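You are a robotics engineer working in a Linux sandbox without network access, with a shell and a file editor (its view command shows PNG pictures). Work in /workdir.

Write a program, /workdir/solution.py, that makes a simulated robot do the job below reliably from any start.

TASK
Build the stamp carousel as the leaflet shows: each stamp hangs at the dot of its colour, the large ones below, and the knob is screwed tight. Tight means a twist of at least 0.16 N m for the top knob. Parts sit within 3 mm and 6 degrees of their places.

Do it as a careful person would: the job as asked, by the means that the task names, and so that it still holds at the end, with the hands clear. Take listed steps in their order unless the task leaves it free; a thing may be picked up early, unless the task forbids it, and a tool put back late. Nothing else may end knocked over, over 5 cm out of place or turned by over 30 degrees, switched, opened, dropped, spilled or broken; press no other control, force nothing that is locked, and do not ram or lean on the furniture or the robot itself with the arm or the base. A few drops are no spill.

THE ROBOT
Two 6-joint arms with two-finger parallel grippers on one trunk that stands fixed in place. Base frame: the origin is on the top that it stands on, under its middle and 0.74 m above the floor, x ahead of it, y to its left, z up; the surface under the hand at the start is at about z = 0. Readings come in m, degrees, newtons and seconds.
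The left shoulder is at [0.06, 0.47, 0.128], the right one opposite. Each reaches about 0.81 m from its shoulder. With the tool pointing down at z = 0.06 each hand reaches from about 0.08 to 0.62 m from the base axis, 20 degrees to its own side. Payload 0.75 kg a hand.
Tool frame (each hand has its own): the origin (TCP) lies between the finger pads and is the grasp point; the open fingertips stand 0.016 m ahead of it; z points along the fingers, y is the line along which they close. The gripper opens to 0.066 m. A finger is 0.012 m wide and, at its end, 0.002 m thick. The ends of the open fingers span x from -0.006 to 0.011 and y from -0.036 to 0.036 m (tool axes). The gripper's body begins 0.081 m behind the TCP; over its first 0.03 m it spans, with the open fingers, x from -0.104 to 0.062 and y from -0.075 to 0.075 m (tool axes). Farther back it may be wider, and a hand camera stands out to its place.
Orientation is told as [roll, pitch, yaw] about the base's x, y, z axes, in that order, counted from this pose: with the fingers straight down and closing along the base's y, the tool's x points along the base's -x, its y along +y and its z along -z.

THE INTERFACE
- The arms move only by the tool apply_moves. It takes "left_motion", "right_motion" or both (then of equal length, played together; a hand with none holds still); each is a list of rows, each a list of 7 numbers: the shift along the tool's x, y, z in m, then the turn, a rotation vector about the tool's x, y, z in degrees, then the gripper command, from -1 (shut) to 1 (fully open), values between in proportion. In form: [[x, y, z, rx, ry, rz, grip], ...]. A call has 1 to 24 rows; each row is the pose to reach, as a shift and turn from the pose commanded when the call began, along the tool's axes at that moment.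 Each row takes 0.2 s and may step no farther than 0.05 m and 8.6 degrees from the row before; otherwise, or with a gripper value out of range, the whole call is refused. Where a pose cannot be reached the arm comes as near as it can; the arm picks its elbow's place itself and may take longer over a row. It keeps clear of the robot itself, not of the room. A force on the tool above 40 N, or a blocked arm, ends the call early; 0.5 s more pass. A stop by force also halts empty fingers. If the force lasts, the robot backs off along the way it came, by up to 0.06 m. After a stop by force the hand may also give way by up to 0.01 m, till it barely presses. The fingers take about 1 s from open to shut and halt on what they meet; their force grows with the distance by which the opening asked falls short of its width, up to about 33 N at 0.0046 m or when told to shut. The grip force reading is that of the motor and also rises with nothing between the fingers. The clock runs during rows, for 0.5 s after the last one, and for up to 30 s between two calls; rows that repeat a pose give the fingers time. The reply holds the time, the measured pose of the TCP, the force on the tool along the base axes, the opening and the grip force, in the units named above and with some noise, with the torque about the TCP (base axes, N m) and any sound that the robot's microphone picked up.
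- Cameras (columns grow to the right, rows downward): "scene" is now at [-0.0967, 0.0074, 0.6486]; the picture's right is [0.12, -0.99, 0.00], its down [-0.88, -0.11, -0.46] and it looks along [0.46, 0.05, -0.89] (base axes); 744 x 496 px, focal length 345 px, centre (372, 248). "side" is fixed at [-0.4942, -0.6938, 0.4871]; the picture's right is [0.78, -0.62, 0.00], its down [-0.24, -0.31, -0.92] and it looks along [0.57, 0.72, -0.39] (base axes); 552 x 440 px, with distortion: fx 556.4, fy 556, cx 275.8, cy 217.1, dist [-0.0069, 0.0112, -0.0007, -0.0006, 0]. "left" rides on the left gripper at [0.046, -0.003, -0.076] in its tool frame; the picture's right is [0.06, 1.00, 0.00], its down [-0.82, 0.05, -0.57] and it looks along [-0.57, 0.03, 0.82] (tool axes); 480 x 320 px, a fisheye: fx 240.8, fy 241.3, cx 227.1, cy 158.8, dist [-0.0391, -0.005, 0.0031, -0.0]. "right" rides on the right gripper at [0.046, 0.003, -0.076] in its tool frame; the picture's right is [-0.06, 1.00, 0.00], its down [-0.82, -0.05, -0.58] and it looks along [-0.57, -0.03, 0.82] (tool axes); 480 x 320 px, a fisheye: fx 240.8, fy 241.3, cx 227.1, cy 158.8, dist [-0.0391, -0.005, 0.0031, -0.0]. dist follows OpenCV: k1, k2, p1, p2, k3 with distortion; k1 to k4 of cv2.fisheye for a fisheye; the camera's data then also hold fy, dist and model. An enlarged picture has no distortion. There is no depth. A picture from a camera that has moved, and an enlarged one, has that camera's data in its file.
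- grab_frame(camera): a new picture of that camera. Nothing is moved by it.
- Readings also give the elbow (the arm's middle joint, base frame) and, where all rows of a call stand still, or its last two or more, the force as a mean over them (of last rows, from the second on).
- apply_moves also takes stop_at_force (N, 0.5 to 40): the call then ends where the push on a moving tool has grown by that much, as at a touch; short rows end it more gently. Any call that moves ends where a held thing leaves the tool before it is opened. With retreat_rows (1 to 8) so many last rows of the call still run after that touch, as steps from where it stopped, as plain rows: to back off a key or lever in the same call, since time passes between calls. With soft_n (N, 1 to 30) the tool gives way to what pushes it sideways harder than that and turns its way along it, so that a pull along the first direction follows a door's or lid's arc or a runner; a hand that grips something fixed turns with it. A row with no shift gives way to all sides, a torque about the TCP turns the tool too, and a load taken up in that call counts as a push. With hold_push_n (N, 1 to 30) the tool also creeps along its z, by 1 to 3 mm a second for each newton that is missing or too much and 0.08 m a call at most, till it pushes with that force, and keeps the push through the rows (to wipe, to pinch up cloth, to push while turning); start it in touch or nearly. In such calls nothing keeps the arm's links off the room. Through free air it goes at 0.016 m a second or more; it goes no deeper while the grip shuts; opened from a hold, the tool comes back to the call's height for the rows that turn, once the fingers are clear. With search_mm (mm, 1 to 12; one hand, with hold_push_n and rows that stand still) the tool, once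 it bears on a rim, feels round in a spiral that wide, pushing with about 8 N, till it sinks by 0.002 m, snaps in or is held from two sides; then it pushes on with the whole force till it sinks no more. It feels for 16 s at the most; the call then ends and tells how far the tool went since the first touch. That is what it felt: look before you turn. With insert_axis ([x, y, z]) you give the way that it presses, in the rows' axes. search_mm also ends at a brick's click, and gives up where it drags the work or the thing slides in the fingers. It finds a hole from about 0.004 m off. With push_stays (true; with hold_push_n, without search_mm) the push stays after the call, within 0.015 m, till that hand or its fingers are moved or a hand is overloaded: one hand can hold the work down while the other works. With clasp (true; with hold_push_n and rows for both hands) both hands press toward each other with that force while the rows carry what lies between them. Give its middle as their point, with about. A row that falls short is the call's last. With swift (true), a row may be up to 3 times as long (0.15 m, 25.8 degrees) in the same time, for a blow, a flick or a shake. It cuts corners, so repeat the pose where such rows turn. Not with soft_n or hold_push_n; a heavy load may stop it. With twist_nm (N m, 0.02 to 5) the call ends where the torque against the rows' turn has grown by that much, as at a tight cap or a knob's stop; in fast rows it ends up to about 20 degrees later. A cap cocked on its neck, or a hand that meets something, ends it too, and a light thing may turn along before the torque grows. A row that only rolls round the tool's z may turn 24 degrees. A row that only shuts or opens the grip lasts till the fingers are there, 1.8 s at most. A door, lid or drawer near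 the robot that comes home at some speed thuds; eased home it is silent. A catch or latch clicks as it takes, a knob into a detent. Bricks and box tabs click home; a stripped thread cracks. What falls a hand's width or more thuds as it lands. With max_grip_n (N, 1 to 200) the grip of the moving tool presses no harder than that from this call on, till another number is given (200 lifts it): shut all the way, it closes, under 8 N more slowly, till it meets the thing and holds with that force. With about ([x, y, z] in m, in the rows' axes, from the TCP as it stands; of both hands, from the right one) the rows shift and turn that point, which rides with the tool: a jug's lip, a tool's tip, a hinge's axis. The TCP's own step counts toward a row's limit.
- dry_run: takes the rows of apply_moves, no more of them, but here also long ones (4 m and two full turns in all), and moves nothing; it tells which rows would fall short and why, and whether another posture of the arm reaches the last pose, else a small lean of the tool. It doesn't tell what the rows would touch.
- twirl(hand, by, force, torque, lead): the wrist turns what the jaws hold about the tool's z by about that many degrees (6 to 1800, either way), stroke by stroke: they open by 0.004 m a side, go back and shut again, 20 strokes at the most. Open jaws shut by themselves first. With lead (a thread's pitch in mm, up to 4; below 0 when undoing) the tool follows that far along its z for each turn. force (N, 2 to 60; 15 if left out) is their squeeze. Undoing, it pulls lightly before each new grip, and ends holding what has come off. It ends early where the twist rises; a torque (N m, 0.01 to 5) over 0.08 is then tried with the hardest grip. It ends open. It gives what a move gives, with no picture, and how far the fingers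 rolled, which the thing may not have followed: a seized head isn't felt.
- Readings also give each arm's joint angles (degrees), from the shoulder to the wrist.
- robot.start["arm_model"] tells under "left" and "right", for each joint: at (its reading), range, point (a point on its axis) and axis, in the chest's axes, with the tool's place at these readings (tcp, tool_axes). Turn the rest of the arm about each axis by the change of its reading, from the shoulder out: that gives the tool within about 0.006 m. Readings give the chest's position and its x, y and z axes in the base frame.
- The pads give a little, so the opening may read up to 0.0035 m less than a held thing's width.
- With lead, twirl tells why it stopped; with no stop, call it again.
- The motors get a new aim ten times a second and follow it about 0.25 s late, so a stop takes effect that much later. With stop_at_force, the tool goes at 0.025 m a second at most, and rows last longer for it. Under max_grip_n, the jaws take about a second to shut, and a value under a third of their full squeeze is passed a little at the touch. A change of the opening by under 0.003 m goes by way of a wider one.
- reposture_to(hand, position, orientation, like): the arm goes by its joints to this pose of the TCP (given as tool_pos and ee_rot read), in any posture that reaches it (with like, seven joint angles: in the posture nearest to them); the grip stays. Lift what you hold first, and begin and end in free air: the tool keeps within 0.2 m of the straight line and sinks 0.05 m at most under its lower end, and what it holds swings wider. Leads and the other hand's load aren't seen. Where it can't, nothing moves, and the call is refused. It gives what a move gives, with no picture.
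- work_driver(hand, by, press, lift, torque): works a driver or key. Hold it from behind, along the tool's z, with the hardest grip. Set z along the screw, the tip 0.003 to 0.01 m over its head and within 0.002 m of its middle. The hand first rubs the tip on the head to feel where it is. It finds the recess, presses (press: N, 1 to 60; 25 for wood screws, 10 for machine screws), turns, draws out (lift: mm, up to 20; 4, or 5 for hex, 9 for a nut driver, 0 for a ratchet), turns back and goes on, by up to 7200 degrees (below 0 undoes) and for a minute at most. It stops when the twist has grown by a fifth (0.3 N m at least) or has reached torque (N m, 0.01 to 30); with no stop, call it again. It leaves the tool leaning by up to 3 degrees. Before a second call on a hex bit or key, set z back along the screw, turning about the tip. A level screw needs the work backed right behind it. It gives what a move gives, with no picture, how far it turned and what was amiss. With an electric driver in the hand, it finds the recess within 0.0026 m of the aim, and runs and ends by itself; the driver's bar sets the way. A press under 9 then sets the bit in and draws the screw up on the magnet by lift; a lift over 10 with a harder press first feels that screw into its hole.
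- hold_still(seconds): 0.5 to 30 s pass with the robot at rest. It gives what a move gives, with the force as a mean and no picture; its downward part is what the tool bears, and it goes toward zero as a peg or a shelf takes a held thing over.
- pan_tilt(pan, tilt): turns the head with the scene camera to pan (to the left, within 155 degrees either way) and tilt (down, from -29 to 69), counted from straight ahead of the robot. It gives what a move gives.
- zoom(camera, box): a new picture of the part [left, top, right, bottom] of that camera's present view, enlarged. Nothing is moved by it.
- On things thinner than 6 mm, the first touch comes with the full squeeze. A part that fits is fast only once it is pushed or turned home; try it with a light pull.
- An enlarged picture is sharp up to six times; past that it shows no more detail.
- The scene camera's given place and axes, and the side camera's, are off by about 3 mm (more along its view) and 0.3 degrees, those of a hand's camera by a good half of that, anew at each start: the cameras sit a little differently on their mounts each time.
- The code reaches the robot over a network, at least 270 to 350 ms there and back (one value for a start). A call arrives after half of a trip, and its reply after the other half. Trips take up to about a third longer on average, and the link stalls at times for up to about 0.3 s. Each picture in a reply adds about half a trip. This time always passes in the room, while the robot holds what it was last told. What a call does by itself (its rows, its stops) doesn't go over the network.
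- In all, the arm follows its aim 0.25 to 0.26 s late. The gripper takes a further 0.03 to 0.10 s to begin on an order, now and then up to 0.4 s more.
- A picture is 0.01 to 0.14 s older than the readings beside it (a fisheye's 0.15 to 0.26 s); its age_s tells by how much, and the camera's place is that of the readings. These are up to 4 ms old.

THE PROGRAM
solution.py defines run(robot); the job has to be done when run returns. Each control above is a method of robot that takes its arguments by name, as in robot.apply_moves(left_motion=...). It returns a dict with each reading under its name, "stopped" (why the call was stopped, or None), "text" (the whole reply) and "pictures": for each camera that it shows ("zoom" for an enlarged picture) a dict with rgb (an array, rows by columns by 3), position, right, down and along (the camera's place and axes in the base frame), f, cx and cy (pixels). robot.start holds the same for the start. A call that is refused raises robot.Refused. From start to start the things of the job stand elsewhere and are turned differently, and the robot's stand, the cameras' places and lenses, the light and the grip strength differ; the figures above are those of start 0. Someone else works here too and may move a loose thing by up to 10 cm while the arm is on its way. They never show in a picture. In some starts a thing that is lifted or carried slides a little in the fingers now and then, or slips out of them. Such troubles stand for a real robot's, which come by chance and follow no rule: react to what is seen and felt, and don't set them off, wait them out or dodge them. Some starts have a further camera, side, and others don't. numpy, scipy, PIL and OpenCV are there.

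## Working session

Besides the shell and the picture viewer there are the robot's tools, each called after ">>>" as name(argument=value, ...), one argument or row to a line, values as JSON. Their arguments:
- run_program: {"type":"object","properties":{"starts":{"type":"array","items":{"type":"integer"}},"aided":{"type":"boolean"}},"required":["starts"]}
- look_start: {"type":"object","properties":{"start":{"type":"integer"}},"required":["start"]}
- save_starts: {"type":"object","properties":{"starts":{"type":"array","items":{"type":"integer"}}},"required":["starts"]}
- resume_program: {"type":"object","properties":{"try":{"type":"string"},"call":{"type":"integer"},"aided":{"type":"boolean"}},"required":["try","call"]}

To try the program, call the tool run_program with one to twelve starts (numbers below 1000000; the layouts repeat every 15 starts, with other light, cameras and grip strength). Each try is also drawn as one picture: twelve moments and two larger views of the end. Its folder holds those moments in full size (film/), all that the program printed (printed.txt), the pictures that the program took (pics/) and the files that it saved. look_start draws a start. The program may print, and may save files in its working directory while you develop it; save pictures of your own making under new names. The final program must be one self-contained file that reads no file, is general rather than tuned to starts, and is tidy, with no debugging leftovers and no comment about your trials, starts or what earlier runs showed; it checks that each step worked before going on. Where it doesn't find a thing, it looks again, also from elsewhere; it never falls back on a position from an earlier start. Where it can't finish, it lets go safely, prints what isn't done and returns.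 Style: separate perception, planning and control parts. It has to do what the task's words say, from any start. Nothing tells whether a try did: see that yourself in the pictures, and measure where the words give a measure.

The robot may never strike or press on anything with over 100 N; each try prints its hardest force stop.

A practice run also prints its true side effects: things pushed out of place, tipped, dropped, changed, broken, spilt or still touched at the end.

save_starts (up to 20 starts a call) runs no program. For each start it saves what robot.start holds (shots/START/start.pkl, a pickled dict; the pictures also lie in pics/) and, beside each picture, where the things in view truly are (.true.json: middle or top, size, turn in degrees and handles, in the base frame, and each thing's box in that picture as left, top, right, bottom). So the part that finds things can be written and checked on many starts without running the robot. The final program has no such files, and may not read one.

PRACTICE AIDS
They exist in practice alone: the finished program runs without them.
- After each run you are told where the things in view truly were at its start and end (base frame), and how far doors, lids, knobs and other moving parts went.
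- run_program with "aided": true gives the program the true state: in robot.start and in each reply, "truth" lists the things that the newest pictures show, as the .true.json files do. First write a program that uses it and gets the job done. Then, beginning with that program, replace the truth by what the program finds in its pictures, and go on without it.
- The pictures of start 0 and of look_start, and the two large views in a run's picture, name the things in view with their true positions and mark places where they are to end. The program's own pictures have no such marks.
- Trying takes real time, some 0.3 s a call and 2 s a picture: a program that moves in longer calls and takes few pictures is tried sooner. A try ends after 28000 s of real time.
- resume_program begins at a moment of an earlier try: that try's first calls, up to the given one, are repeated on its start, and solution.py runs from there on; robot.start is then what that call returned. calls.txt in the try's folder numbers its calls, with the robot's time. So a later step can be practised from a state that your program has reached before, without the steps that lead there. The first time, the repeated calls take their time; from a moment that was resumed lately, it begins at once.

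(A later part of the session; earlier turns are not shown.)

```bash
cd /workdir && ls runs/043_start18 runs/043_start18/film; cat src/50_survey.py
```

```text
runs/043_start18:
calls.txt
film
film.png
log.txt
pics
printed.txt
rec.pkl
solution.py

runs/043_start18/film:
00_0s.png
01_22s.png
02_41s.png
03_66s.png
04_91s.png
05_108s.png
06_165s.png
07_195s.png
08_244s.png
09_309s.png
10_364s.png
11_449s.png
# =============================================================================
# Perception: finding parts on the table
# =============================================================================


def likely_places(view, shape, stance, middle, reach, count):
    """The poses, shifted from stance to within reach of middle, that lie best on the edges."""
    pitch, cell = max(2 * MM, shape.size / 25 if shape.size < 0.2 else 4 * MM), 40
    cells = int(np.ceil(2 * reach / (pitch * cell)))
    ticks = (np.arange(cells * cell) - (cells * cell - 1) / 2) * pitch
    grid = flat(middle) + np.dstack([*np.meshgrid(ticks, ticks), np.zeros((len(ticks),) * 2)])
    blur = max(1.0, 0.6 * pitch * view.focal[0] / norm(middle - view.pose.p))
    field = cv2.GaussianBlur(view.ridges, (0, 0), blur) * blur * 2.5
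    field[[0, -1]] = field[:, [0, -1]] = 0
    score = np.zeros(grid.shape[:2], np.float32)
    for row, column in itertools.product(range(0, len(ticks), cell), repeat=2):
        window = np.s_[row:row + cell, column:column + cell]
        centre = grid[window].mean((0, 1))
        outline = Outline(view, [(shape, stance + centre)])
        if len(outline) < 30:
            continue
        chosen = np.linspace(0, len(outline) - 1, 60).astype(int)
        pixels = view.project(outline.points[chosen, None] + (grid[window] - centre).reshape(-1, 3))
        nx, ny = outline.normals[chosen].T
        match = np.einsum("nmk,kn->nm", sample(field, pixels), [nx * nx - ny * ny, 2 * nx * ny])
        score[window] = np.clip(match, 0, 0.8).mean(0).reshape(cell, cell)
    peaks = score >= cv2.dilate(score, np.ones((9, 9)))
    peaks &= (abs(grid - flat(middle)) < reach).all(2)
    return [(score[peaks][k], stance + grid[peaks][k]) for k in np.argsort(-score[peaks])[:count]]


class Part(Frame):
    """A thing of the job: lost, loose on the table, held by a hand, or fitted to its bearer."""

    def __init__(self, table, kind, bearer=None, colour=None):
        super().__init__(table, Pose(), np.zeros((6, 6)))
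        self.kind, self.shape, self.bearer = kind, kind.shape, bearer
        self.colour = colour or kind.colours[0]
        self.name = f"{colour} {kind.name}" if colour else kind.name
        self.lost = True

    @property
    def loose(self):
        return not self.lost and isinstance(self.parent, Anchor)

    @property
    def held(self):
        return isinstance(self.parent, Tool)

    @property
    def fitted(self):
        return self.parent is self.bearer

    @property
    def standing(self):
        return self.pose.tilt < 40 * DEG

    @property
    def middle(self):
        return self.pose(self.shape.middle)

    @property
    def skin(self):
        return self.pose(self.shape.skin)

    @property
    def handle(self):
        """The point by which it is gripped."""
        return self.pose(UP * self.kind.grip_height * MM)

    @property
    def seat(self):
        """The pose in which it is to be let go."""
        if isinstance(self.bearer, Wheel):
            return self.bearer.pose @ Pose(self.bearer.hook(self))
        return self.bearer.pose @ Pose(UP * self.kind.seat * MM)

    @property
    def misfit(self):
        """How far its handle is from where it is to be let go."""
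        return self.handle - self.seat(UP * self.kind.grip_height * MM)

    def sway(self, shift, angle):
        """Covariance of a shift, and a turn about the handle."""
        carry = carry_twist(self.handle, self.pose.p)
        return carry @ spread(shift, angle) @ carry.T

    def turn_over(self):
        """Counts the other end of a sleeve as its top."""
        self.local = self.local @ upside_down(2 * self.shape.middle[2])
        self.loosen(spread(1, 1))


class Wheel(Part):
    """A wheel with the stamps that belong on it; dots tells each slot's colour."""

    def __init__(self, table, kind, bearer, stamp_kind):
        super().__init__(table, kind, bearer)
        self.stamps = [Part(table, stamp_kind, self, colour) for colour in stamp_kind.colours]
        self.dots, self.dots_known = list(stamp_kind.colours), False
        self.plate = self.shape.pieces["plate"]
        self.crept = set()

    def slot(self, stamp):
        """The direction of a stamp's slot in the wheel's frame."""
        return heading(2 * np.pi * self.dots.index(stamp.colour) / len(self.dots))

    def hook(self, stamp):
        """Where a stamp hangs, in the wheel's frame."""
        return self.slot(stamp) * self.plate.seat + UP * (self.plate.thick - HEAD_BOTTOM)

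    def holds(self, stamp):
        """Whether a stamp hangs straight at the end of its slot."""
        return (stamp.fitted and stamp not in self.crept and norm(stamp.misfit[:2]) < 2.3 * MM
                and abs(stamp.misfit[2]) < 3 * MM and stamp.local.tilt < 4.5 * DEG)

    def spin(self, angle):
        self.local = self.local @ Pose(R=turn(UP * angle))
        self.loosen(spread(0, [0, 0, 2 * bool(angle)]))

    def read_dots(self, view, outline):
        """Learns the dots' colours; later, tells from them whether it has spun by whole slots."""
        count = len(self.dots)
        unlike = np.zeros((count, count))
        for k in range(count):
            rim = self.pose(self.shape.pieces[f"dot{k}"].points)
            if (outline.names == f"dot{k}").sum() >= 0.9 * len(rim):
                seen = view.paint(rim, rim.mean(0))
                unlike[k] = [colour_gap(seen, name) for name in self.dots]
        if not self.dots_known:
            self.dots = [self.dots[k] for k in linear_sum_assignment(unlike)[1]]
            self.dots_known = True
            return False
        costs = np.array([np.trace(np.roll(unlike, -k, axis=1)) for k in range(count)])
        spun = int(np.argmin(costs)) if costs.min() < costs[0] - 0.25 else 0
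        self.spin(-2 * np.pi * spun / count)
        return spun > 0


class World:
    """Everything that is known about the robot's hands, its cameras and the parts."""

    LEAST_MERIT = 0.58
    TILE = 0.16
    TILES = [np.array([x, y, 0.0]) for x in (0.11, -0.03, 0.36)
             for y in (0, -0.24, 0.24, -0.48, 0.48)]

    def __init__(self, robot):
        self.belief = Belief()
        self.table = table = Anchor(self.belief, Pose())
        self.tools = {hand: Tool(self.belief, robot.start, hand) for hand in ("left", "right")}
        self.cameras = {hand: Camera(robot, hand, tool, spread(2, 0.2))
                        for hand, tool in self.tools.items()}
        head = Anchor(self.belief, View(robot.start["pictures"]["scene"]).pose)
        self.overhead = Camera(robot, "scene", head, spread([3, 3, 6], 0.35))
        self.fixtures = list(MAST)
        self.foot, self.leaflet = Part(table, FOOT), Part(table, LEAFLET)
        self.short_sleeve, self.long_sleeve, self.knob = (
            Part(table, kind, self.foot) for kind in (SHORT_SLEEVE, LONG_SLEEVE, KNOB))
        self.large_wheel = Wheel(table, LARGE_WHEEL, self.foot, LARGE_STAMP)
        self.small_wheel = Wheel(table, SMALL_WHEEL, self.foot, SMALL_STAMP)
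        self.wheels = [self.large_wheel, self.small_wheel]
        self.parts = [frame for frame in self.belief.frames if isinstance(frame, Part)]
        self.kit = [part for part in self.parts if part is not self.leaflet]
        self.searched = False

    @property
    def clock(self):
        return max(tool.clock for tool in self.tools.values())

    def solids(self, without=()):
        """(shape, pose) of the fixtures, the hands and the parts whose place is known."""
        hands = [(hand_shape(tool.width), tool.pose) for tool in self.tools.values()
                 if tool not in without]
        return self.fixtures + hands + [(part.shape, part.pose) for part in self.parts
                                        if not part.lost and part not in without]

    def lose(self, part):
        part.place(self.table, part.pose, np.zeros((6, 6)))
        part.lost, self.searched = True, False

    @property
    def missing(self):
        return [part for part in self.kit if part.lost]

    # -- following parts that are roughly where they are expected

    def screens(self, view, middle, size, without=()):
        """The solids that may hide some of a ball in a view."""
        tool = view.camera.parent
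        solids = self.solids([tool, *without])
        if isinstance(tool, Tool):
            solids.append((Fingers(tool.width), tool.pose))
        ray = middle - view.pose.p
        return [(shape, pose) for shape, pose in solids
                for other in [pose(shape.middle) - view.pose.p]
                if norm(other) - shape.size < norm(ray) + size
                and norm(unit(other) - unit(ray)) < size / norm(ray) + shape.size / norm(other)]

    def relate(self, view, frames, origin, size):
        """How frames move against the camera with the state's errors, and the doubt of that."""
        slopes = np.mean([f.slopes(origin) for f in frames], axis=0) - view.camera.slopes(origin)
        ray = origin - view.pose.p
        doubt = slopes @ self.belief.cov @ slopes.T + spread(0.2, 0.4 * MM / size / DEG)
        doubt[:3, :3] += np.outer(ray, ray) * (0.3 * MM / size) ** 2
        return slopes, doubt

    def accept(self, view, frames, fit, size):
        """Takes a fit into the belief."""
        slopes, before = self.relate(view, frames, fit.guess.p, size)
        after = np.linalg.inv(np.linalg.inv(before) + fit.info)
        step = after @ np.linalg.solve(fit.cov, fit.step)
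        self.belief.correct(slopes, step, before, after)
        view.pose = view.camera.pose

    def sight(self, view, *parts, slack=None, least=0.55):
        """Fits parts to a view as one group; the fit, or None if they don't show there.

        slack is a further doubt about a single part, tried if it shows poorly where it should be.
        """
        guess = Pose(np.mean([part.pose.p for part in parts], axis=0))
        middle = np.mean([part.middle for part in parts], axis=0)
        size = max(norm(part.middle - middle) + part.shape.size for part in parts)
        things = [(part.shape, part.pose + -guess.p) for part in parts]
        screens = self.screens(view, middle, size, parts)
        doubt = self.relate(view, parts, guess.p, size)[1]
        fit = fit_pose(view, things, guess, doubt, screens)
        strained = fit.step @ np.linalg.solve(doubt, fit.step) > 20
        if slack is not None and (fit.share < 0.85 or strained):
            other = fit_pose(view, things, guess, doubt + slack, screens, tries=5)
            if other.share >= max(least, fit.share + (-0.02 if strained else 0.08)):
                parts[0].loosen(slack)
                fit = other
        if fit.share < least or fit.support < (15 if parts[0].held else 25):
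            return None
        self.accept(view, parts, fit, size)
        return fit

    def match(self, view, part, pose, cov, without=()):
        """Fits a part near a pose in a view, without taking it into the belief."""
        screens = self.screens(view, pose(part.shape.middle), part.shape.size, [part, *without])
        return fit_pose(view, [(part.shape, Pose())], pose, cov, screens, tries=1)

    def best_turn(self, view, wheel, pose, cov):
        """Fits a wheel near a pose, however it is turned about its hub."""
        return max((self.match(view, wheel, pose @ stance, cov, wheel.stamps)
                    for stance in wheel.kind.stances), key=lambda fit: fit.support)

    def unseen(self, parts):
        """Those parts that the head should see at their places, and does not."""
        view = parts and self.overhead.view(np.vstack([part.skin for part in parts]), 0.01)
        fits = [self.match(view, part, part.pose, spread([2.5, 2.5, 2], 1)) for part in parts]
        return [part for part, fit in zip(parts, fits) if len(fit.outline) > 35 and fit.share < 0.6]

    def sight_wheel(self, view, wheel):
        """Follows a wheel on the post; whether it shows, turned about as expected."""
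        wheel.loosen(spread(0.05, [0.4, 0.4, 1]))
        self.foot.loosen(spread([0.3, 0.3, 0], 0))
        fit = self.sight(view, wheel, slack=spread(0.1, [0.5, 0.5, 5]), least=0.5)
        return bool(fit) and not wheel.read_dots(view, fit.outline)

    def measure_creep(self, wheel):
        """Notes the stamps that have crept outwards in their slots while the wheel was turned."""
        view = self.overhead.view(wheel.skin, 0.015)
        self.sight_wheel(view, wheel)
        for stamp in filter(wheel.holds, wheel.stamps):
            stamp.place(wheel, Pose(wheel.hook(stamp)), spread([2, 2, 0.1], 0.1))
            if self.sight(view, stamp) and stamp.misfit @ wheel.pose.R @ wheel.slot(stamp) > MM:
                wheel.crept.add(stamp)

    def review_carousel(self):
        """Finds the foot and the wheels on it again, after they may have been pushed or spun."""
        foot, view = self.foot, self.overhead.view(self.foot.skin, 0.04)
        foot.loosen(spread([1, 1, 0], 0))
        if not self.sight(view, foot, slack=spread([4, 4, 0], 0)):
            view = self.overhead.view(foot.skin, 0.12)
            self.sight(view, foot, *(part for part in self.kit if part.parent is foot),
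                       slack=spread([40, 40, 0], 0), least=0.4)
        for wheel in reversed(self.wheels):
            if wheel.fitted:
                best = self.best_turn(view, wheel, wheel.pose, spread(2, [1, 1, 2]))
                wheel.spin(best.pose.yaw - wheel.pose.yaw)
                wheel.read_dots(view, best.outline)
                self.sight_wheel(view, wheel)

    def sight_fingers(self, hand):
        """Finds how a hand's camera sits from the fingers in its picture."""
        tool = self.tools[hand]
        fingers = Fingers(tool.width)
        view = self.cameras[hand].view(tool.pose(fingers.edges(None)[0]), 3 * MM)
        fit = fit_pose(view, [(fingers, Pose())], tool.pose,
                       self.relate(view, [tool], tool.pose.p, 1.0)[1])
        if fit.share > 0.6:
            self.accept(view, [tool], fit, 1.0)
        return fit.share > 0.6

    # -- finding parts that may be anywhere

    def find_leaflet(self, view):
        """Finds the leaflet roughly, so that the hands can keep off it."""
        score, pose = max((place for stance in LEAFLET.stances for place in likely_places(
            view, LEAFLET.shape, stance, np.array([0.36, 0, 0]), 0.24, 1)), key=lambda p: p[0])
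        self.leaflet.place(self.table, pose, np.zeros((6, 6)))
        self.leaflet.lost = score < 0.36

    def search_table(self, undisturbed=False):
        """Looks over the table for the missing parts, tile by tile."""
        tiles = list(self.TILES)
        while tiles and self.missing:
            tiles.sort(key=lambda tile: 0 if undisturbed else norm(tile - self.missing[0].pose.p))
            middle = tiles.pop(0) + UP * BOARD_TOP * (1 if undisturbed else 0.5)
            view = self.overhead.view(middle + UP * 0.022, self.TILE + 0.01)
            self.spot(view, self.missing, middle, self.TILE, undisturbed)

    def search(self):
        """Looks for missing parts on their seats, on the table and on top of the wheels."""
        self.searched = True
        for part in self.missing:
            if part.bearer and not part.bearer.lost and norm(part.misfit[:2]) < 0.1:
                self.spot(self.overhead.view(part.seat(part.shape.skin), 0.02), [part],
                          part.seat.p, 0.006, undisturbed=True)
                if not part.lost:
                    part.attach(part.bearer)
        self.search_table()
        for wheel in self.wheels:
            if wheel.fitted and self.missing:
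                self.spot(self.overhead.view(wheel.skin, 0.03), self.missing,
                          wheel.pose(UP * wheel.plate.thick), wheel.plate.radius + 0.02)

    def spot(self, view, parts, middle, reach, undisturbed=False):
        """Finds lost parts that rest at the level of middle, and within reach of it, in a view.

        Undisturbed parts stand at just that level; others may lie, and be a little higher or lower.
        """
        for wheel in self.wheels:
            if wheel in parts and not undisturbed:
                self.spot_fallen(view, wheel, middle, reach)
        for toppled in (False,) if undisturbed else (False, True):
            finds = []
            for kind in dict.fromkeys(part.kind for part in parts if part.lost):
                alike = [part for part in parts if part.lost and part.kind is kind]
                level, give = (0, 0.3) if kind is FOOT else (middle[2], 0.5 if undisturbed else 5)
                stances = [s + UP * level for s in (kind.toppled if toppled else kind.stances)]
                cov = spread([100, 100, give], [0.4 * give, 0.4 * give, 10 * (len(stances) > 1)])
                finds += [(self.merit(view, part, fit), part, fit, cov)
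                          for fit in self.fits(view, alike, stances, middle, reach, give)
                          for part in alike]
            for merit, part, fit, cov in sorted(finds, key=lambda find: -find[0]):
                if merit > self.LEAST_MERIT and part.lost and self.vacant(part, fit.pose):
                    self.enter(view, part, fit, cov)

    def spot_fallen(self, view, wheel, middle, reach):
        """Finds a wheel that may lean on something or be upside down; at first as a plain disc."""
        radius, thick = wheel.plate.radius, wheel.plate.thick
        blank = Shape(disc=Lathe([(radius / MM, 0), (radius / MM, thick / MM)], 2))
        places = [place for stance in propped(radius) for place in likely_places(
            view, blank, stance + UP * middle[2], middle, reach, 4)]
        poses = list(self.promising(wheel, places))
        for _ in range(3):
            near = [pose for pose in poses if norm(flat(pose.p - poses[0].p)) < 0.03]
            poses = [pose for pose in poses if pose not in near]
            discs = [fit_pose(view, [(blank, Pose())], pose, spread([4, 4, 8], 5), tries=1)
                     for pose in near[:8]]
            fits = [self.best_turn(view, wheel, disc.pose @ side, spread([2, 2, 4], 3))
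                    for disc in sorted(discs, key=lambda disc: -disc.support)[:2]
                    for side in (Pose(), upside_down(thick)) if disc.share > 0.35]
            best = max(fits, key=partial(self.merit, view, wheel), default=None)
            if best and self.merit(view, wheel, best) > self.LEAST_MERIT:
                return self.enter(view, wheel, best, spread([100, 100, 8], [4, 4, 10]))

    def fits(self, view, alike, stances, middle, reach, give):
        """Fits of parts of one kind at their likeliest places in a view."""
        shape, count = alike[0].shape, len(alike) + 3 + len(stances) // 4
        places = [place for stance in stances
                  for place in likely_places(view, shape, stance, middle, reach, 16)]
        angle = min(2.5 * MM / shape.size / DEG, 5)
        cov = spread([1.5, 1.5, 2], np.maximum([angle / 3, angle / 3, angle], 0.7 * give))
        return [self.match(view, alike[0], pose, cov)
                for pose in itertools.islice(self.promising(alike[0], places), count)]

    def promising(self, part, places):
        """Of some (score, pose), the poses that are worth a fit, the best first."""
        return (pose for score, pose in sorted(places, key=lambda place: -place[0])
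                if score > 0.27 and self.vacant(part, pose))

    def vacant(self, part, pose):
        """Whether a part at a pose would keep out of all that is known, or nearly."""
        overlap = -gaps(pose(part.shape.skin), self.solids()).min()
        return overlap < (12 if isinstance(part, Wheel) else 3.5) * MM

    @staticmethod
    def merit(view, part, fit):
        """How well a fit suits a part, by its edges and its colour."""
        whole = len(part.shape.edges(fit.pose.inv()(view.pose.p))[0])
        if fit.support < part.kind.least_shown * whole:
            return 0
        if isinstance(part, Wheel):
            face = fit.hits[fit.outline.names != "plate"]
            return min(fit.share, face.mean() + 0.2 if len(face) > 60 else 0.8 * fit.share)
        if part.colour is None:
            return fit.share
        rim = fit.outline.points[fit.outline.names == "body"]
        if len(rim) < 12:
            return 0
        seen = view.paint(rim, fit.pose(part.shape.pieces["body"].middle))
        rivals = METALS if part.colour in METALS else part.kind.colours
        if min(rivals, key=partial(colour_gap, seen)) != part.colour:
            return 0
        return fit.share - colour_gap(seen, part.colour)

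    def enter(self, view, part, fit, cov):
        """Takes a part as found."""
        part.place(self.table, fit.guess, cov)
        part.lost = False
        self.accept(view, [part], fit, part.shape.size)
        if isinstance(part, Wheel):
            part.read_dots(view, fit.outline)
```

```bash
cd /workdir && cat src/60_planning.py; sed -n 1,40p dev/show.py
```

```text
# =============================================================================
# Planning: grasps, routes and the order of the stamps
# =============================================================================

HOVER = UP * 0.03
UNFIT = 10.0
OPEN_WIDTH = 0.066
FINGERTIPS = np.array([3, 0, 12]) * MM
RIM_WIDTH = 6 * MM
RIM_HEIGHT = 20 * MM


def opening_for(width):
    return min(width + 15 * MM, OPEN_WIDTH)


def carrying(hold, place, towards):
    """The tool's pose that has a part, held at hold, at a place, with the hand facing towards."""
    stood = hold.inv()
    spin = towards - bearing(np.cross(stood.R[:, 1], UP))
    return Pose(place.p, turn(swing(UP, place.axis)) @ turn(UP * spin)) @ stood


def joint_steps(chain, a, b, pitch, angle):
    """Even steps from joint angles a to b, that one included."""
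    count = int(max(norm(chain.pose(a).p - chain.pose(b).p) / pitch, abs(b - a).max() / angle)) + 1
    return [a + (b - a) * (k + 1) / count for k in range(count)]


class Planner:
    """Weighs poses and ways of one hand among the things as they now stand.

    A cost near 0 is comfortable; from UNFIT on, something would be hit or is out of reach.
    """

    ROOM_BEHIND = {"left": 0.165, "right": 0.27}
    BASE = Shape(plinth=Lathe([(109, 0), (109, 65)]), shoulder=Lathe([(73, 65), (73, 150)]),
                 motors=Lathe([(60, 150), (60, 180)]))
    FOREARM_RADIUS = 32 * MM

    def __init__(self, world, hand, width=None, load=None, hold=None, ignoring=(), margin=0.012):
        self.tool, self.margin = world.tools[hand], margin
        self.chain, self.room = self.tool.chain, self.ROOM_BEHIND[hand]
        self.solids = world.solids([self.tool, load, *ignoring])
        self.hand = hand_shape(width or self.tool.width).skin
        self.skin = self.hand
        if load is not None:
            self.hold = hold or load.local
            self.skin = np.vstack([self.hand, self.hold(load.shape.skin)])
        self.floor = (BOARD_TOP + 4 * MM) * (self.skin[:, 2] < -0.06)

    def facing(self, point):
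        return bearing(point - self.chain.shoulder)

    def strain(self, q):
        """The cost of nearing joint limits, straight joints, the room behind or barred postures."""
        slack = np.r_[np.minimum(q - self.chain.limits[:, 0], self.chain.limits[:, 1] - q),
                      q[4] - 10 * DEG, q[2] - self.chain.crook - 14 * DEG,
                      [norm(q - barred) - 2.5 * DEG for barred in self.tool.barred]] / (5 * DEG)
        behind = self.chain.upper * np.sin(-q[1]) * abs(np.sin(q[0]))
        return (np.maximum(1 - np.r_[slack, (self.room - behind) / 0.02 + 0.5], 0) ** 2).sum()

    def clearances(self, path):
        """How far the hand, its load and the forearm keep from things, at some joint angles."""
        points = np.vstack([self.tool.pose_at(q)(self.skin) for q in path])
        height = points[:, 2].reshape(len(path), -1) - self.floor
        forearm = np.vstack([np.linspace(*self.chain.links(q + self.tool.offsets)[2][2:4], 10)
                             for q in path])
        return np.min([gap.reshape(len(path), -1).min(1) for gap in (
            gaps(points, self.solids), 3 * height + 0.6 * self.margin,
            gaps(forearm, self.solids, 0.08) - self.FOREARM_RADIUS)], axis=0)

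    def costs(self, path):
        """The cost of each of some joint angles."""
        read_and_true = np.vstack([pose(self.hand) for q in path
                                   for pose in (self.chain.pose(q), self.tool.pose_at(q))])
        own = self.BASE.gap(read_and_true - flat(self.chain.shoulder)).reshape(len(path), -1).min(1)
        return UNFIT * (np.maximum(1 - self.clearances(path) / self.margin, 0) ** 2
                        + np.maximum(0.7 - own / 0.014, 0) ** 2 + [self.strain(q) for q in path])

    def cost(self, *poses):
        """The cost of taking some poses, with a liking for an unrolled wrist and a short reach."""
        path = [self.tool.joints(pose) for pose in poses]
        stretch = max(norm(flat(poses[0].p - self.chain.shoulder)) - 0.5, 0)
        return self.costs(path).max() + 0.5 * path[0][3] ** 2 + 0.3 * path[0][5] ** 2 + 6 * stretch

    def best_facing(self, *places):
        """The cost and the bearing with which the hand best has its load at some places."""
        bearings = self.facing(places[0].p) + np.arange(-120, 121, 15) * DEG
        return min((self.cost(*(carrying(self.hold, place, towards) for place in places)), towards)
                   for towards in bearings)

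    def best_goal(self, goals):
        """The cost, bearing and point that suit best to stand the load at one of some goals."""
        best = (np.inf, None, None)
        for dislike, point in sorted(goals, key=lambda goal: goal[0]):
            if dislike + 0.3 < best[0]:
                cost, towards = self.best_facing(Pose(point + UP * 2 * MM), Pose(point + HOVER))
                best = min(best, (cost + dislike, towards, point), key=lambda choice: choice[0])
        return best

    def route(self, goal):
        """Joint angles at the corners of the cheapest way to a pose, over what stands between."""
        def lifted(pose):
            out = unit(flat(pose.p - self.chain.shoulder))
            shifts = [UP * rise + out * away for rise in (0.025, 0.05, 0.08, 0.12, 0.18)
                      for away in (0, 0.04, -0.05)]
            return [self.tool.joints(pose + shift) for shift in [0 * UP, *shifts]]

        def length(a, b):
            return norm(self.chain.pose(a).p - self.chain.pose(b).p)

        def leg(a, b):
            costs = self.costs(joint_steps(self.chain, a, b, 0.011, 6 * DEG))
            return length(a, b) + 0.1 * costs.sum()

        ups, downs = lifted(self.tool.pose), lifted(goal)
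        start, end = ups[0], downs[0]
        ups = [(leg(start, q), q) for q in ups]
        downs = [(leg(end, q), q) for q in downs]
        best, least = None, np.inf
        for (first, a), (last, b) in sorted(itertools.product(ups, downs),
                                            key=lambda pair: pair[0][0] + pair[1][0]):
            if first + last + length(a, b) < least:
                cost = first + last + leg(a, b)
                if cost < least:
                    best, least = [a, b, end], cost
        return best


@dataclass
class Grasp:
    """A way to take a part: the tool's pose, the width between the jaws, and the way off.

    A part that is taken by its rim swings in line with the fingers on the way to the pose swung.
    """

    dislike: float
    pose: Pose
    width: float
    way_off: np.ndarray
    swung: Pose = None

    @property
    def poised(self):
        return self.pose + self.way_off

    @property
    def poses(self):
        return filter(None, (self.pose, self.poised, self.swung))


def standing_grasps(part, facing, leans):
    """Ways to take a standing part by its handle."""
    lean_to, kind = turn(swing(UP, part.pose.axis)), part.kind
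    for (rank, lean), yaw in itertools.product(enumerate(leans), range(-165, 166, 15)):
        R = lean_to @ leaning(facing + yaw * DEG, lean * DEG)
        for dislike, pad in ((0, kind.pad), (1.2, kind.pad + [3 * MM, 0, 0])):
            yield Grasp(dislike + 0.15 * rank, Pose(part.handle - R @ pad, R),
                        kind.grip_width * MM, HOVER)


def low_grasps(point, width, towards, leans, dislike=0):
    """Grasps at a point just above the table, with the fingers leaning to a bearing."""
    for (rank, lean), side in itertools.product(enumerate(leans), (1, -1)):
        R = leaning(towards + np.pi * (side < 0), side * lean * DEG)
        yield Grasp(dislike + 0.15 * rank, Pose(point - R @ FINGERTIPS, R), width, -0.035 * R[:, 2])


def righting_grasps(kind, pose):
    """Ways to take a part that lies at a pose such that it can be stood up."""
    return low_grasps(pose(UP * kind.grip_height * MM), kind.grip_width * MM, bearing(-pose.axis),
                      (42, 52, 34, 26))


def shifting_grasps(part):
    """Ways to take a lying part across a thick piece or by its ends, only to lay it elsewhere."""
    towards, leans = bearing(part.pose.axis), (0, 20, -20, 35, -35, 50, -50)
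    for name, piece in part.shape.pieces.items():
        if name in ("body", "base"):
            yield from low_grasps(part.pose(piece.middle), 2 * piece.r.max(), towards, leans)
    yield from low_grasps(part.middle, 2 * part.shape.middle[2], towards + np.pi / 2, leans, 2)


def rim_grasps(plate, pose, level):
    """Ways to get a finger under a plate's rim, and to tip it up till its far rim is at a level."""
    for k, share, roll in itertools.product(range(plate.slots), (0.3, 0.5, 0.7), (90, -90)):
        out = heading(2 * np.pi * (k + share) / plate.slots)
        R = leaning(bearing(pose.R @ -out), 43 * DEG) @ turn(UP * roll * DEG)
        tool = Pose(pose((plate.radius - 9 * MM) * out + UP * plate.thick / 2) - R @ FINGERTIPS, R)
        far = flat(pose(-plate.radius * out)) + UP * level
        yield Grasp(abs(share - 0.5) - 3 * pose.R[2] @ out, tool, RIM_WIDTH, -0.035 * tool.axis,
                    Pose(far - R @ (FINGERTIPS + UP * (2 * plate.radius - 16 * MM)), R))


def hanging_by_rim(plate, hold):
    """A plate's pose in the tool once it has swung from hold into line with the fingers."""
    return hold.turned(swing(hold(UP * plate.thick / 2) - FINGERTIPS, UP), FINGERTIPS)


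def plan_laying(world, wheel, spots):
    """The rim grasp in which to leave a wheel, hub up, that is held by its rim."""
    hand, opening = wheel.parent.hand, opening_for(RIM_WIDTH)
    laden = Planner(world, hand, opening, wheel)
    bare = Planner(world, hand, opening, ignoring=[wheel], margin=0.008)
    choices = []
    for _, spot in spots:
        place = Pose(spot + UP * RIM_HEIGHT)
        crowding = UNFIT * (1 - gaps(place(wheel.shape.skin), bare.solids, 0.02).min() / 0.02)
        choices += [(crowding + bare.cost(g.pose) + laden.cost(g.swung + HOVER), g)
                    for g in rim_grasps(wheel.plate, place, spot[2])
                    if (g.pose @ wheel.local).axis[2] > 0]
    return min(choices, key=lambda choice: choice[0])[1]


def plan_grasp(world, hands, part, leans=(), goals=None):
    """The best (hand, grasp) to take a part, or None.

    Goals are (dislike, point); the part must then be fit to be stood at one of them.
    """
    tools, options, onward = list(world.tools.values()), [], {}

    @cache
    def planner(hand, width):
        return Planner(world, hand, opening_for(width), ignoring=[part, *tools], margin=0.008)

    for hand in hands:
        facing = bearing(part.handle - world.tools[hand].chain.shoulder)
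        grasps = (standing_grasps(part, facing, leans) if part.standing else
                  rim_grasps(part.plate, part.pose, part.skin[:, 2].min())
                  if isinstance(part, Wheel) else
                  righting_grasps(part.kind, part.pose) if goals else shifting_grasps(part))
        options += [(g.dislike + planner(hand, g.width).cost(*g.poses), hand, g) for g in grasps]
    best, least = None, UNFIT
    for cost, hand, grasp in sorted(options, key=lambda option: option[0]):
        hold = grasp.pose.inv() @ part.pose
        alike = (hand, *hold.p.round(3))
        if cost < least and goals and alike not in onward:
            laden = Planner(world, hand, opening_for(grasp.width), part, hold, tools)
            onward[alike] = laden.best_goal(goals)[0]
        if cost + onward.get(alike, 0) < least:
            best, least = (hand, grasp), cost + onward.get(alike, 0)
    return best


def resting_place(world, part, opening, spots):
    """The pose in which to put down a held part: standing, or else lying fit to be righted."""
    laden = Planner(world, part.parent.hand, opening, part)
    rooms = gaps(np.array([spot + UP * 0.02 for _, spot in spots]), laden.solids)
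    spots = [(dislike + norm(spot - part.pose.p) + 3 * UNFIT * (room < 0.025), spot)
             for (dislike, spot), room in zip(spots, rooms)]
    cost, towards, spot = laden.best_goal(spots)
    if cost < UNFIT or part.standing:
        return carrying(part.local, Pose(spot), towards) @ part.local
    bare = Planner(world, part.parent.hand, opening_for(part.kind.grip_width * MM), ignoring=[part])
    places = []
    for (dislike, spot), yaw in itertools.product(spots, upright(*range(0, 360, 30))):
        skin = yaw(part.skin)
        place = yaw @ part.pose + (spot - flat(yaw(part.middle)) - UP * skin[:, 2].min())
        pose, again = place @ part.local.inv(), next(righting_grasps(part.kind, place))
        places.append((dislike + laden.cost(pose, pose + HOVER)
                       + 0.3 * min(bare.cost(*again.poses), UNFIT), place))
    return min(places, key=lambda choice: choice[0])[1]


def lookouts(world, hand, point):
    """Poses from which a hand's camera sees a point on the table from different sides."""
    planner = Planner(world, hand, margin=0.025)
    for side in (0, 50, -50):
        towards = planner.facing(point) + side * DEG
        poses = (Pose(flat(point) - back * heading(towards) + UP * height, leaning(towards, 0))
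                 for back, height in ((0.06, 0.1), (0.1, 0.11), (0.1, 0.17), (0.12, 0.23)))
        yield from itertools.islice((pose for pose in poses if planner.cost(pose) < 3), 1)


class Hanging:
    """Plans how a hand brings stamps to a wheel, turning it from one slot to the next."""

    ARC = 55 * DEG
    ENTRY_ARC = 71.5 * DEG
    RAISED = 9 * MM

    def __init__(self, world, hand, wheel):
        self.world, self.wheel = world, wheel
        self.station = bearing(world.tools[hand].chain.shoulder - wheel.pose.p)
        base = wheel.stamps[0].shape.pieces["base"].r.max()
        self.outside = wheel.plate.radius + base + 8 * MM

    def angle(self, stamp):
        """How far a stamp's slot is turned from the side that faces the arm."""
        return wrap(bearing(self.wheel.pose.R @ self.wheel.slot(stamp)) - self.station)

    def place(self, angle, radius, raised=RAISED):
        """A stamp's pose at an angle and radius, raised above the height at which it hangs."""
        level = Pose(self.wheel.pose.p, turn(swing(UP, self.wheel.pose.axis)))
        return level @ Pose(radius * heading(self.station + angle)
                            + UP * (self.wheel.plate.thick - HEAD_BOTTOM + raised))

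    def entry_costs(self, stamp):
        """The cost of bringing a stamp up to its slot, as a function of that slot's angle."""
        solids = self.world.solids([stamp, self.wheel, *self.world.tools.values(),
                                    *(other for other in self.wheel.stamps if other.fitted)])
        angles = np.linspace(-self.ENTRY_ARC, self.ENTRY_ARC, 29)
        least = [gaps(np.vstack([self.place(angle, radius)(stamp.shape.skin)
                                 for radius in (self.outside, self.wheel.plate.radius)]),
                      solids).min() for angle in angles]
        costs = UNFIT * np.maximum(1 - (np.array(least) - 0.003) / 0.009, 0) ** 2 + angles ** 2

        def cost(angle):
            too_far = UNFIT + 3 * abs(wrap(angle))
            return np.interp(wrap(angle), angles, costs, too_far, too_far)

        return cost

    def next_stamp(self, stamps):
        """The cost of the stamp whose slot stands best, and that stamp."""
        return min(((self.entry_costs(stamp)(self.angle(stamp)), stamp) for stamp in stamps),
                   key=lambda choice: choice[0])

    def cranking(self, stamp):
        """How to turn a slot to the arm: a hung stamp to turn by and the one to bring, or None."""
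        def apart(one, other):
            return abs(wrap(self.angle(one) - self.angle(other)))

        hung = [other for other in self.wheel.stamps if other.fitted or other.held]
        near = [other for other in hung if abs(self.angle(other)) < 2 * self.ARC]
        leader = min(hung, key=partial(apart, stamp), default=None)
        if not near or apart(stamp, leader) > 2 * self.ARC:
            return None
        crank = min(near, key=partial(apart, leader))
        return crank, stamp if crank is leader else leader

    def reachable(self, stamp):
        return abs(self.angle(stamp)) < self.ENTRY_ARC or self.cranking(stamp) is not None

    def release_angle(self, stamp, later):
        """The angle to which to turn a stamp's slot so that one of the later ones stands well."""
        now = self.angle(stamp)
        slots = [(self.entry_costs(other), self.angle(other) - now) for other in later]
        if not slots:
            return now
        return min(np.linspace(-self.ARC, self.ARC, 45),
                   key=lambda angle: angle ** 2 + min(cost(apart + angle) for cost, apart in slots))


from lib import *
r=Run(sys.argv[1]); h=int(sys.argv[2]); cols=int(sys.argv[3]); I=[]
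for a in sys.argv[4:]:
    if a[0]=='p':
        im=r.pic(int(a[1:]))['rgb']; im=(255*(im/255.)**.8).astype(np.uint8); im=im[::-1,::-1].copy() if im.shape[1]==480 else im; cv2.putText(im,a,(3,16),0,.55,(0,255,255),2); I.append(im)
    else: I.append(r.overlay(int(a.lstrip('r')),2 if h>520 else 1,a[0]=='r'))
sheet('/workdir/pics/a.png',I,cols,h)
```

```bash
cd /workdir && grep -E "^\[(20[6-9]|21[0-9]|22[0-4]) " runs/043_start18/log.txt | cut -c1-220; sed -n 215,222p runs/043_start18/calls.txt | cut -c1-300; ls runs/043_start18/pics | sed -n 60,140p | tr '\n' ' '
```

```text
[206 335s]   found purple large stamp fit 563 0.80 [  12.7 -173.9   19.9] tilt 98.0 yaw 67.7 err [ 0.7 -1.2 -5.8] true tilt 97
[206 335s] == hang_next large wheel
[207 335s]     stock grla:565 0.88/155 tela:566 0.91/144 blla:567 0.88/168 pula:568 0.86/217 whsm:569 0.91/135 resm:570 0.95/124 yesm:571 0.93/112 grsm:572 0.95/154 blsm:573 0.95/133
[207 335s]   -- take right red large stamp 
[207 335s]     route [[287.0, -367.0, 181.0], [176.0, -58.0, 148.0]] worst [0.0, 0.0, 0.8] 0.5s
[209 358s]     travel right [190. -10. 123.] miss [ 1.   0.6 -0.3] q [ 73.  25.  74.   2.  79. -31.] F [-2.9, -10.4, -2.5] w 38.1
[210 358s]       fit 574 right LARGE_STAMP 1 share 0.93 n 102 [ 0.1 -0.3  0.1] [-0.3 -0.1 -0. ] chi 0 0.1s
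[210 358s]     hung red large stamp right rad/tan/z [-0.8  0.5 -0.2] tilt 0.6 err [ 0.1  1.7 -1.5] true tilt 2
[211 360s]     glide miss [ 0.5  1.  -0.1] F [2.6, 9.5, 0.2] w 38.1
[212 361s]     glide miss [1.6 0.9 0.9] F [-0.3, 0.6, 3.8] w 38.1
[213 362s]     settle 1 [ 0.9  0.3 -0.9] trim [ 0.01 -0.07  0.12  0.03 -0.06  0.01]
[214 364s]     grip (0, 25) 22.6 F [2.7, 10.8, 0.5] w 21.8
[215 365s]     glide miss [-0.1  0.3 -0.8] F [0.4, 1.9, -4.8] w 21.8 load [188.  -12.   44.2] tilt 2.5 yaw 51.3 err [-1.8  2.  -1.3] true tilt 2
[218 379s]     glide miss [-10.2  -4.3  -2.5] F [-3.6, -8.4, 3.6] w 21.8 load [ 59.2 -16.9  46.9] tilt 2.7 yaw -52.8 err [ 2.4  0.5 -2.6] true tilt 16
[219 379s]       fit 575 right LARGE_STAMP 1 share 0.78 n 23 [-0.2  0.  -0. ] [-0.  -0.3 -0. ] chi 0 0.1s
[219 379s]       fit 576 right LARGE_STAMP 1 share 0.81 n 28 [-2.1 -4.8  1.5] [-6.4  1.3  0.6] chi 1 0.2s
[219 379s]     held red large stamp right [ 0.6  0.  -0.3] [ 0.2 -0.1] err [ 2.1  0.8 -1.7] true tilt 17
[219 379s]       fit 577 right LARGE_WHEEL 1 share 0.30 n 34 [-1.3 -0.2 -1.6] [ 0.1  0.6 -4.5] chi 8 0.2s
[219 379s]       fit 578 right LARGE_WHEEL 1 share 0.31 n 35 [-0.9 -0.3 -1.7] [ 0.   1.  -4.4] chi 5 0.3s
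[219 379s]     UNSEEN large wheel right
[219 379s] SETBACK the large wheel does not stand as expected
[220 382s]     glide miss [ 7.4  1.6 -1. ] F [2.0, 10.7, 0.3] w 21.8 load [ 43.1 -26.2  52.6] tilt 1.6 yaw -54.6 err [ 1.8  1.7 -1.9] true tilt 14
[220 382s] == recover
[220 382s]     route [[49.0, -76.0, 131.0], [289.0, -363.0, 154.0]] worst [17.5, 0.2, 0.0] 1.3s
[222 389s]     travel right [ 289. -363.  154.] miss [-2.4  0.9 -2.1] q [ 26. -18. 124.  -1.  74.   1.] F [5.0, 3.9, 1.6] w 21.8 load [ 283.9 -363.6   97.9] tilt 0.4 yaw -28.0 err [ 2.1  2.5 -0.6] true tilt 13
[223 389s]       fit 579 scene FOOT 1 share 0.11 n 22 [1.1 2.  0.5] [-0.2  0.1 -0. ] chi 6 0.2s
[223 389s]       fit 580 scene FOOT 1 share 0.25 n 58 [-9.3 12.7  0. ] [-0.1 -0.1  0. ] chi 15 0.2s
[223 389s]     UNSEEN foot scene
[224 389s]       fit 581 scene FOOT 3 share 0.12 n 101 [ 0.9 -1.4  0. ] [-0.  -0.   0.2] chi 2 0.4s
[224 389s]       fit 582 scene FOOT 3 share 0.39 n 339 [-11.6  22.7   0.3] [-0.  -0.  -0.1] chi 0 0.5s
[224 389s]     offsets scene [0.]
[224 389s]       fit 598 scene LARGE_WHEEL 1 share 0.13 n 81 [ 0.6 -0.6 -0.5] [0.1 0.1 4.3] chi 2 0.2s
[224 389s]       fit 599 scene LARGE_WHEEL 1 share 0.15 n 92 [ 0.4 -0.9 -0.2] [ 0.1 -0.  -5.3] chi 2 0.4s
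[224 389s]     UNSEEN large wheel scene
215 365.2 s apply_moves
216 371.0 s apply_moves
217 376.6 s apply_moves
218 378.8 s apply_moves
219 379.1 s zoom
220 382.2 s apply_moves
221 383.9 s dry_run
222 388.6 s apply_moves
090_zoom.png 091_zoom.json 091_zoom.png 093_zoom.json 093_zoom.png 094_zoom.json 094_zoom.png 096_zoom.json 096_zoom.png 098_zoom.json 098_zoom.png 101_zoom.json 101_zoom.png 106_zoom.json 106_zoom.png 109_zoom.json 109_zoom.png 112_zoom.json 112_zoom.png 113_zoom.json 113_zoom.png 116_zoom.json 116_zoom.png 117_zoom.json 117_zoom.png 120_zoom.json 120_zoom.png 124_zoom.json 124_zoom.png 126_zoom.json 126_zoom.png 135_zoom.json 135_zoom.png 136_zoom.json 136_zoom.png 140_zoom.json 140_zoom.png 144_zoom.json 144_zoom.png 147_zoom.json 147_zoom.png 151_zoom.json 151_zoom.png 155_zoom.json 155_zoom.png 156_zoom.json 156_zoom.png 160_zoom.json 160_zoom.png 164_zoom.json 164_zoom.png 168_zoom.json 168_zoom.png 171_zoom.json 171_zoom.png 175_zoom.json 175_zoom.png 176_zoom.json 176_zoom.png 180_zoom.json 180_zoom.png 184_zoom.json 184_zoom.png 187_zoom.json 187_zoom.png 191_zoom.json 191_zoom.png 196_zoom.json 196_zoom.png 197_zoom.json 197_zoom.png 200_zoom.json 200_zoom.png 206_zoom.json 206_zoom.png 209_zoom.json 209_zoom.png 212_zoom.json 212_zoom.png 219_zoom.json 219_zoom.png 
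```

```bash
cd /workdir/dev && python3 show.py 043_start18 480 3 p187 p207 p210 p219 p223 p224 2>&1 | tail -3
```

```text
(no output)
```

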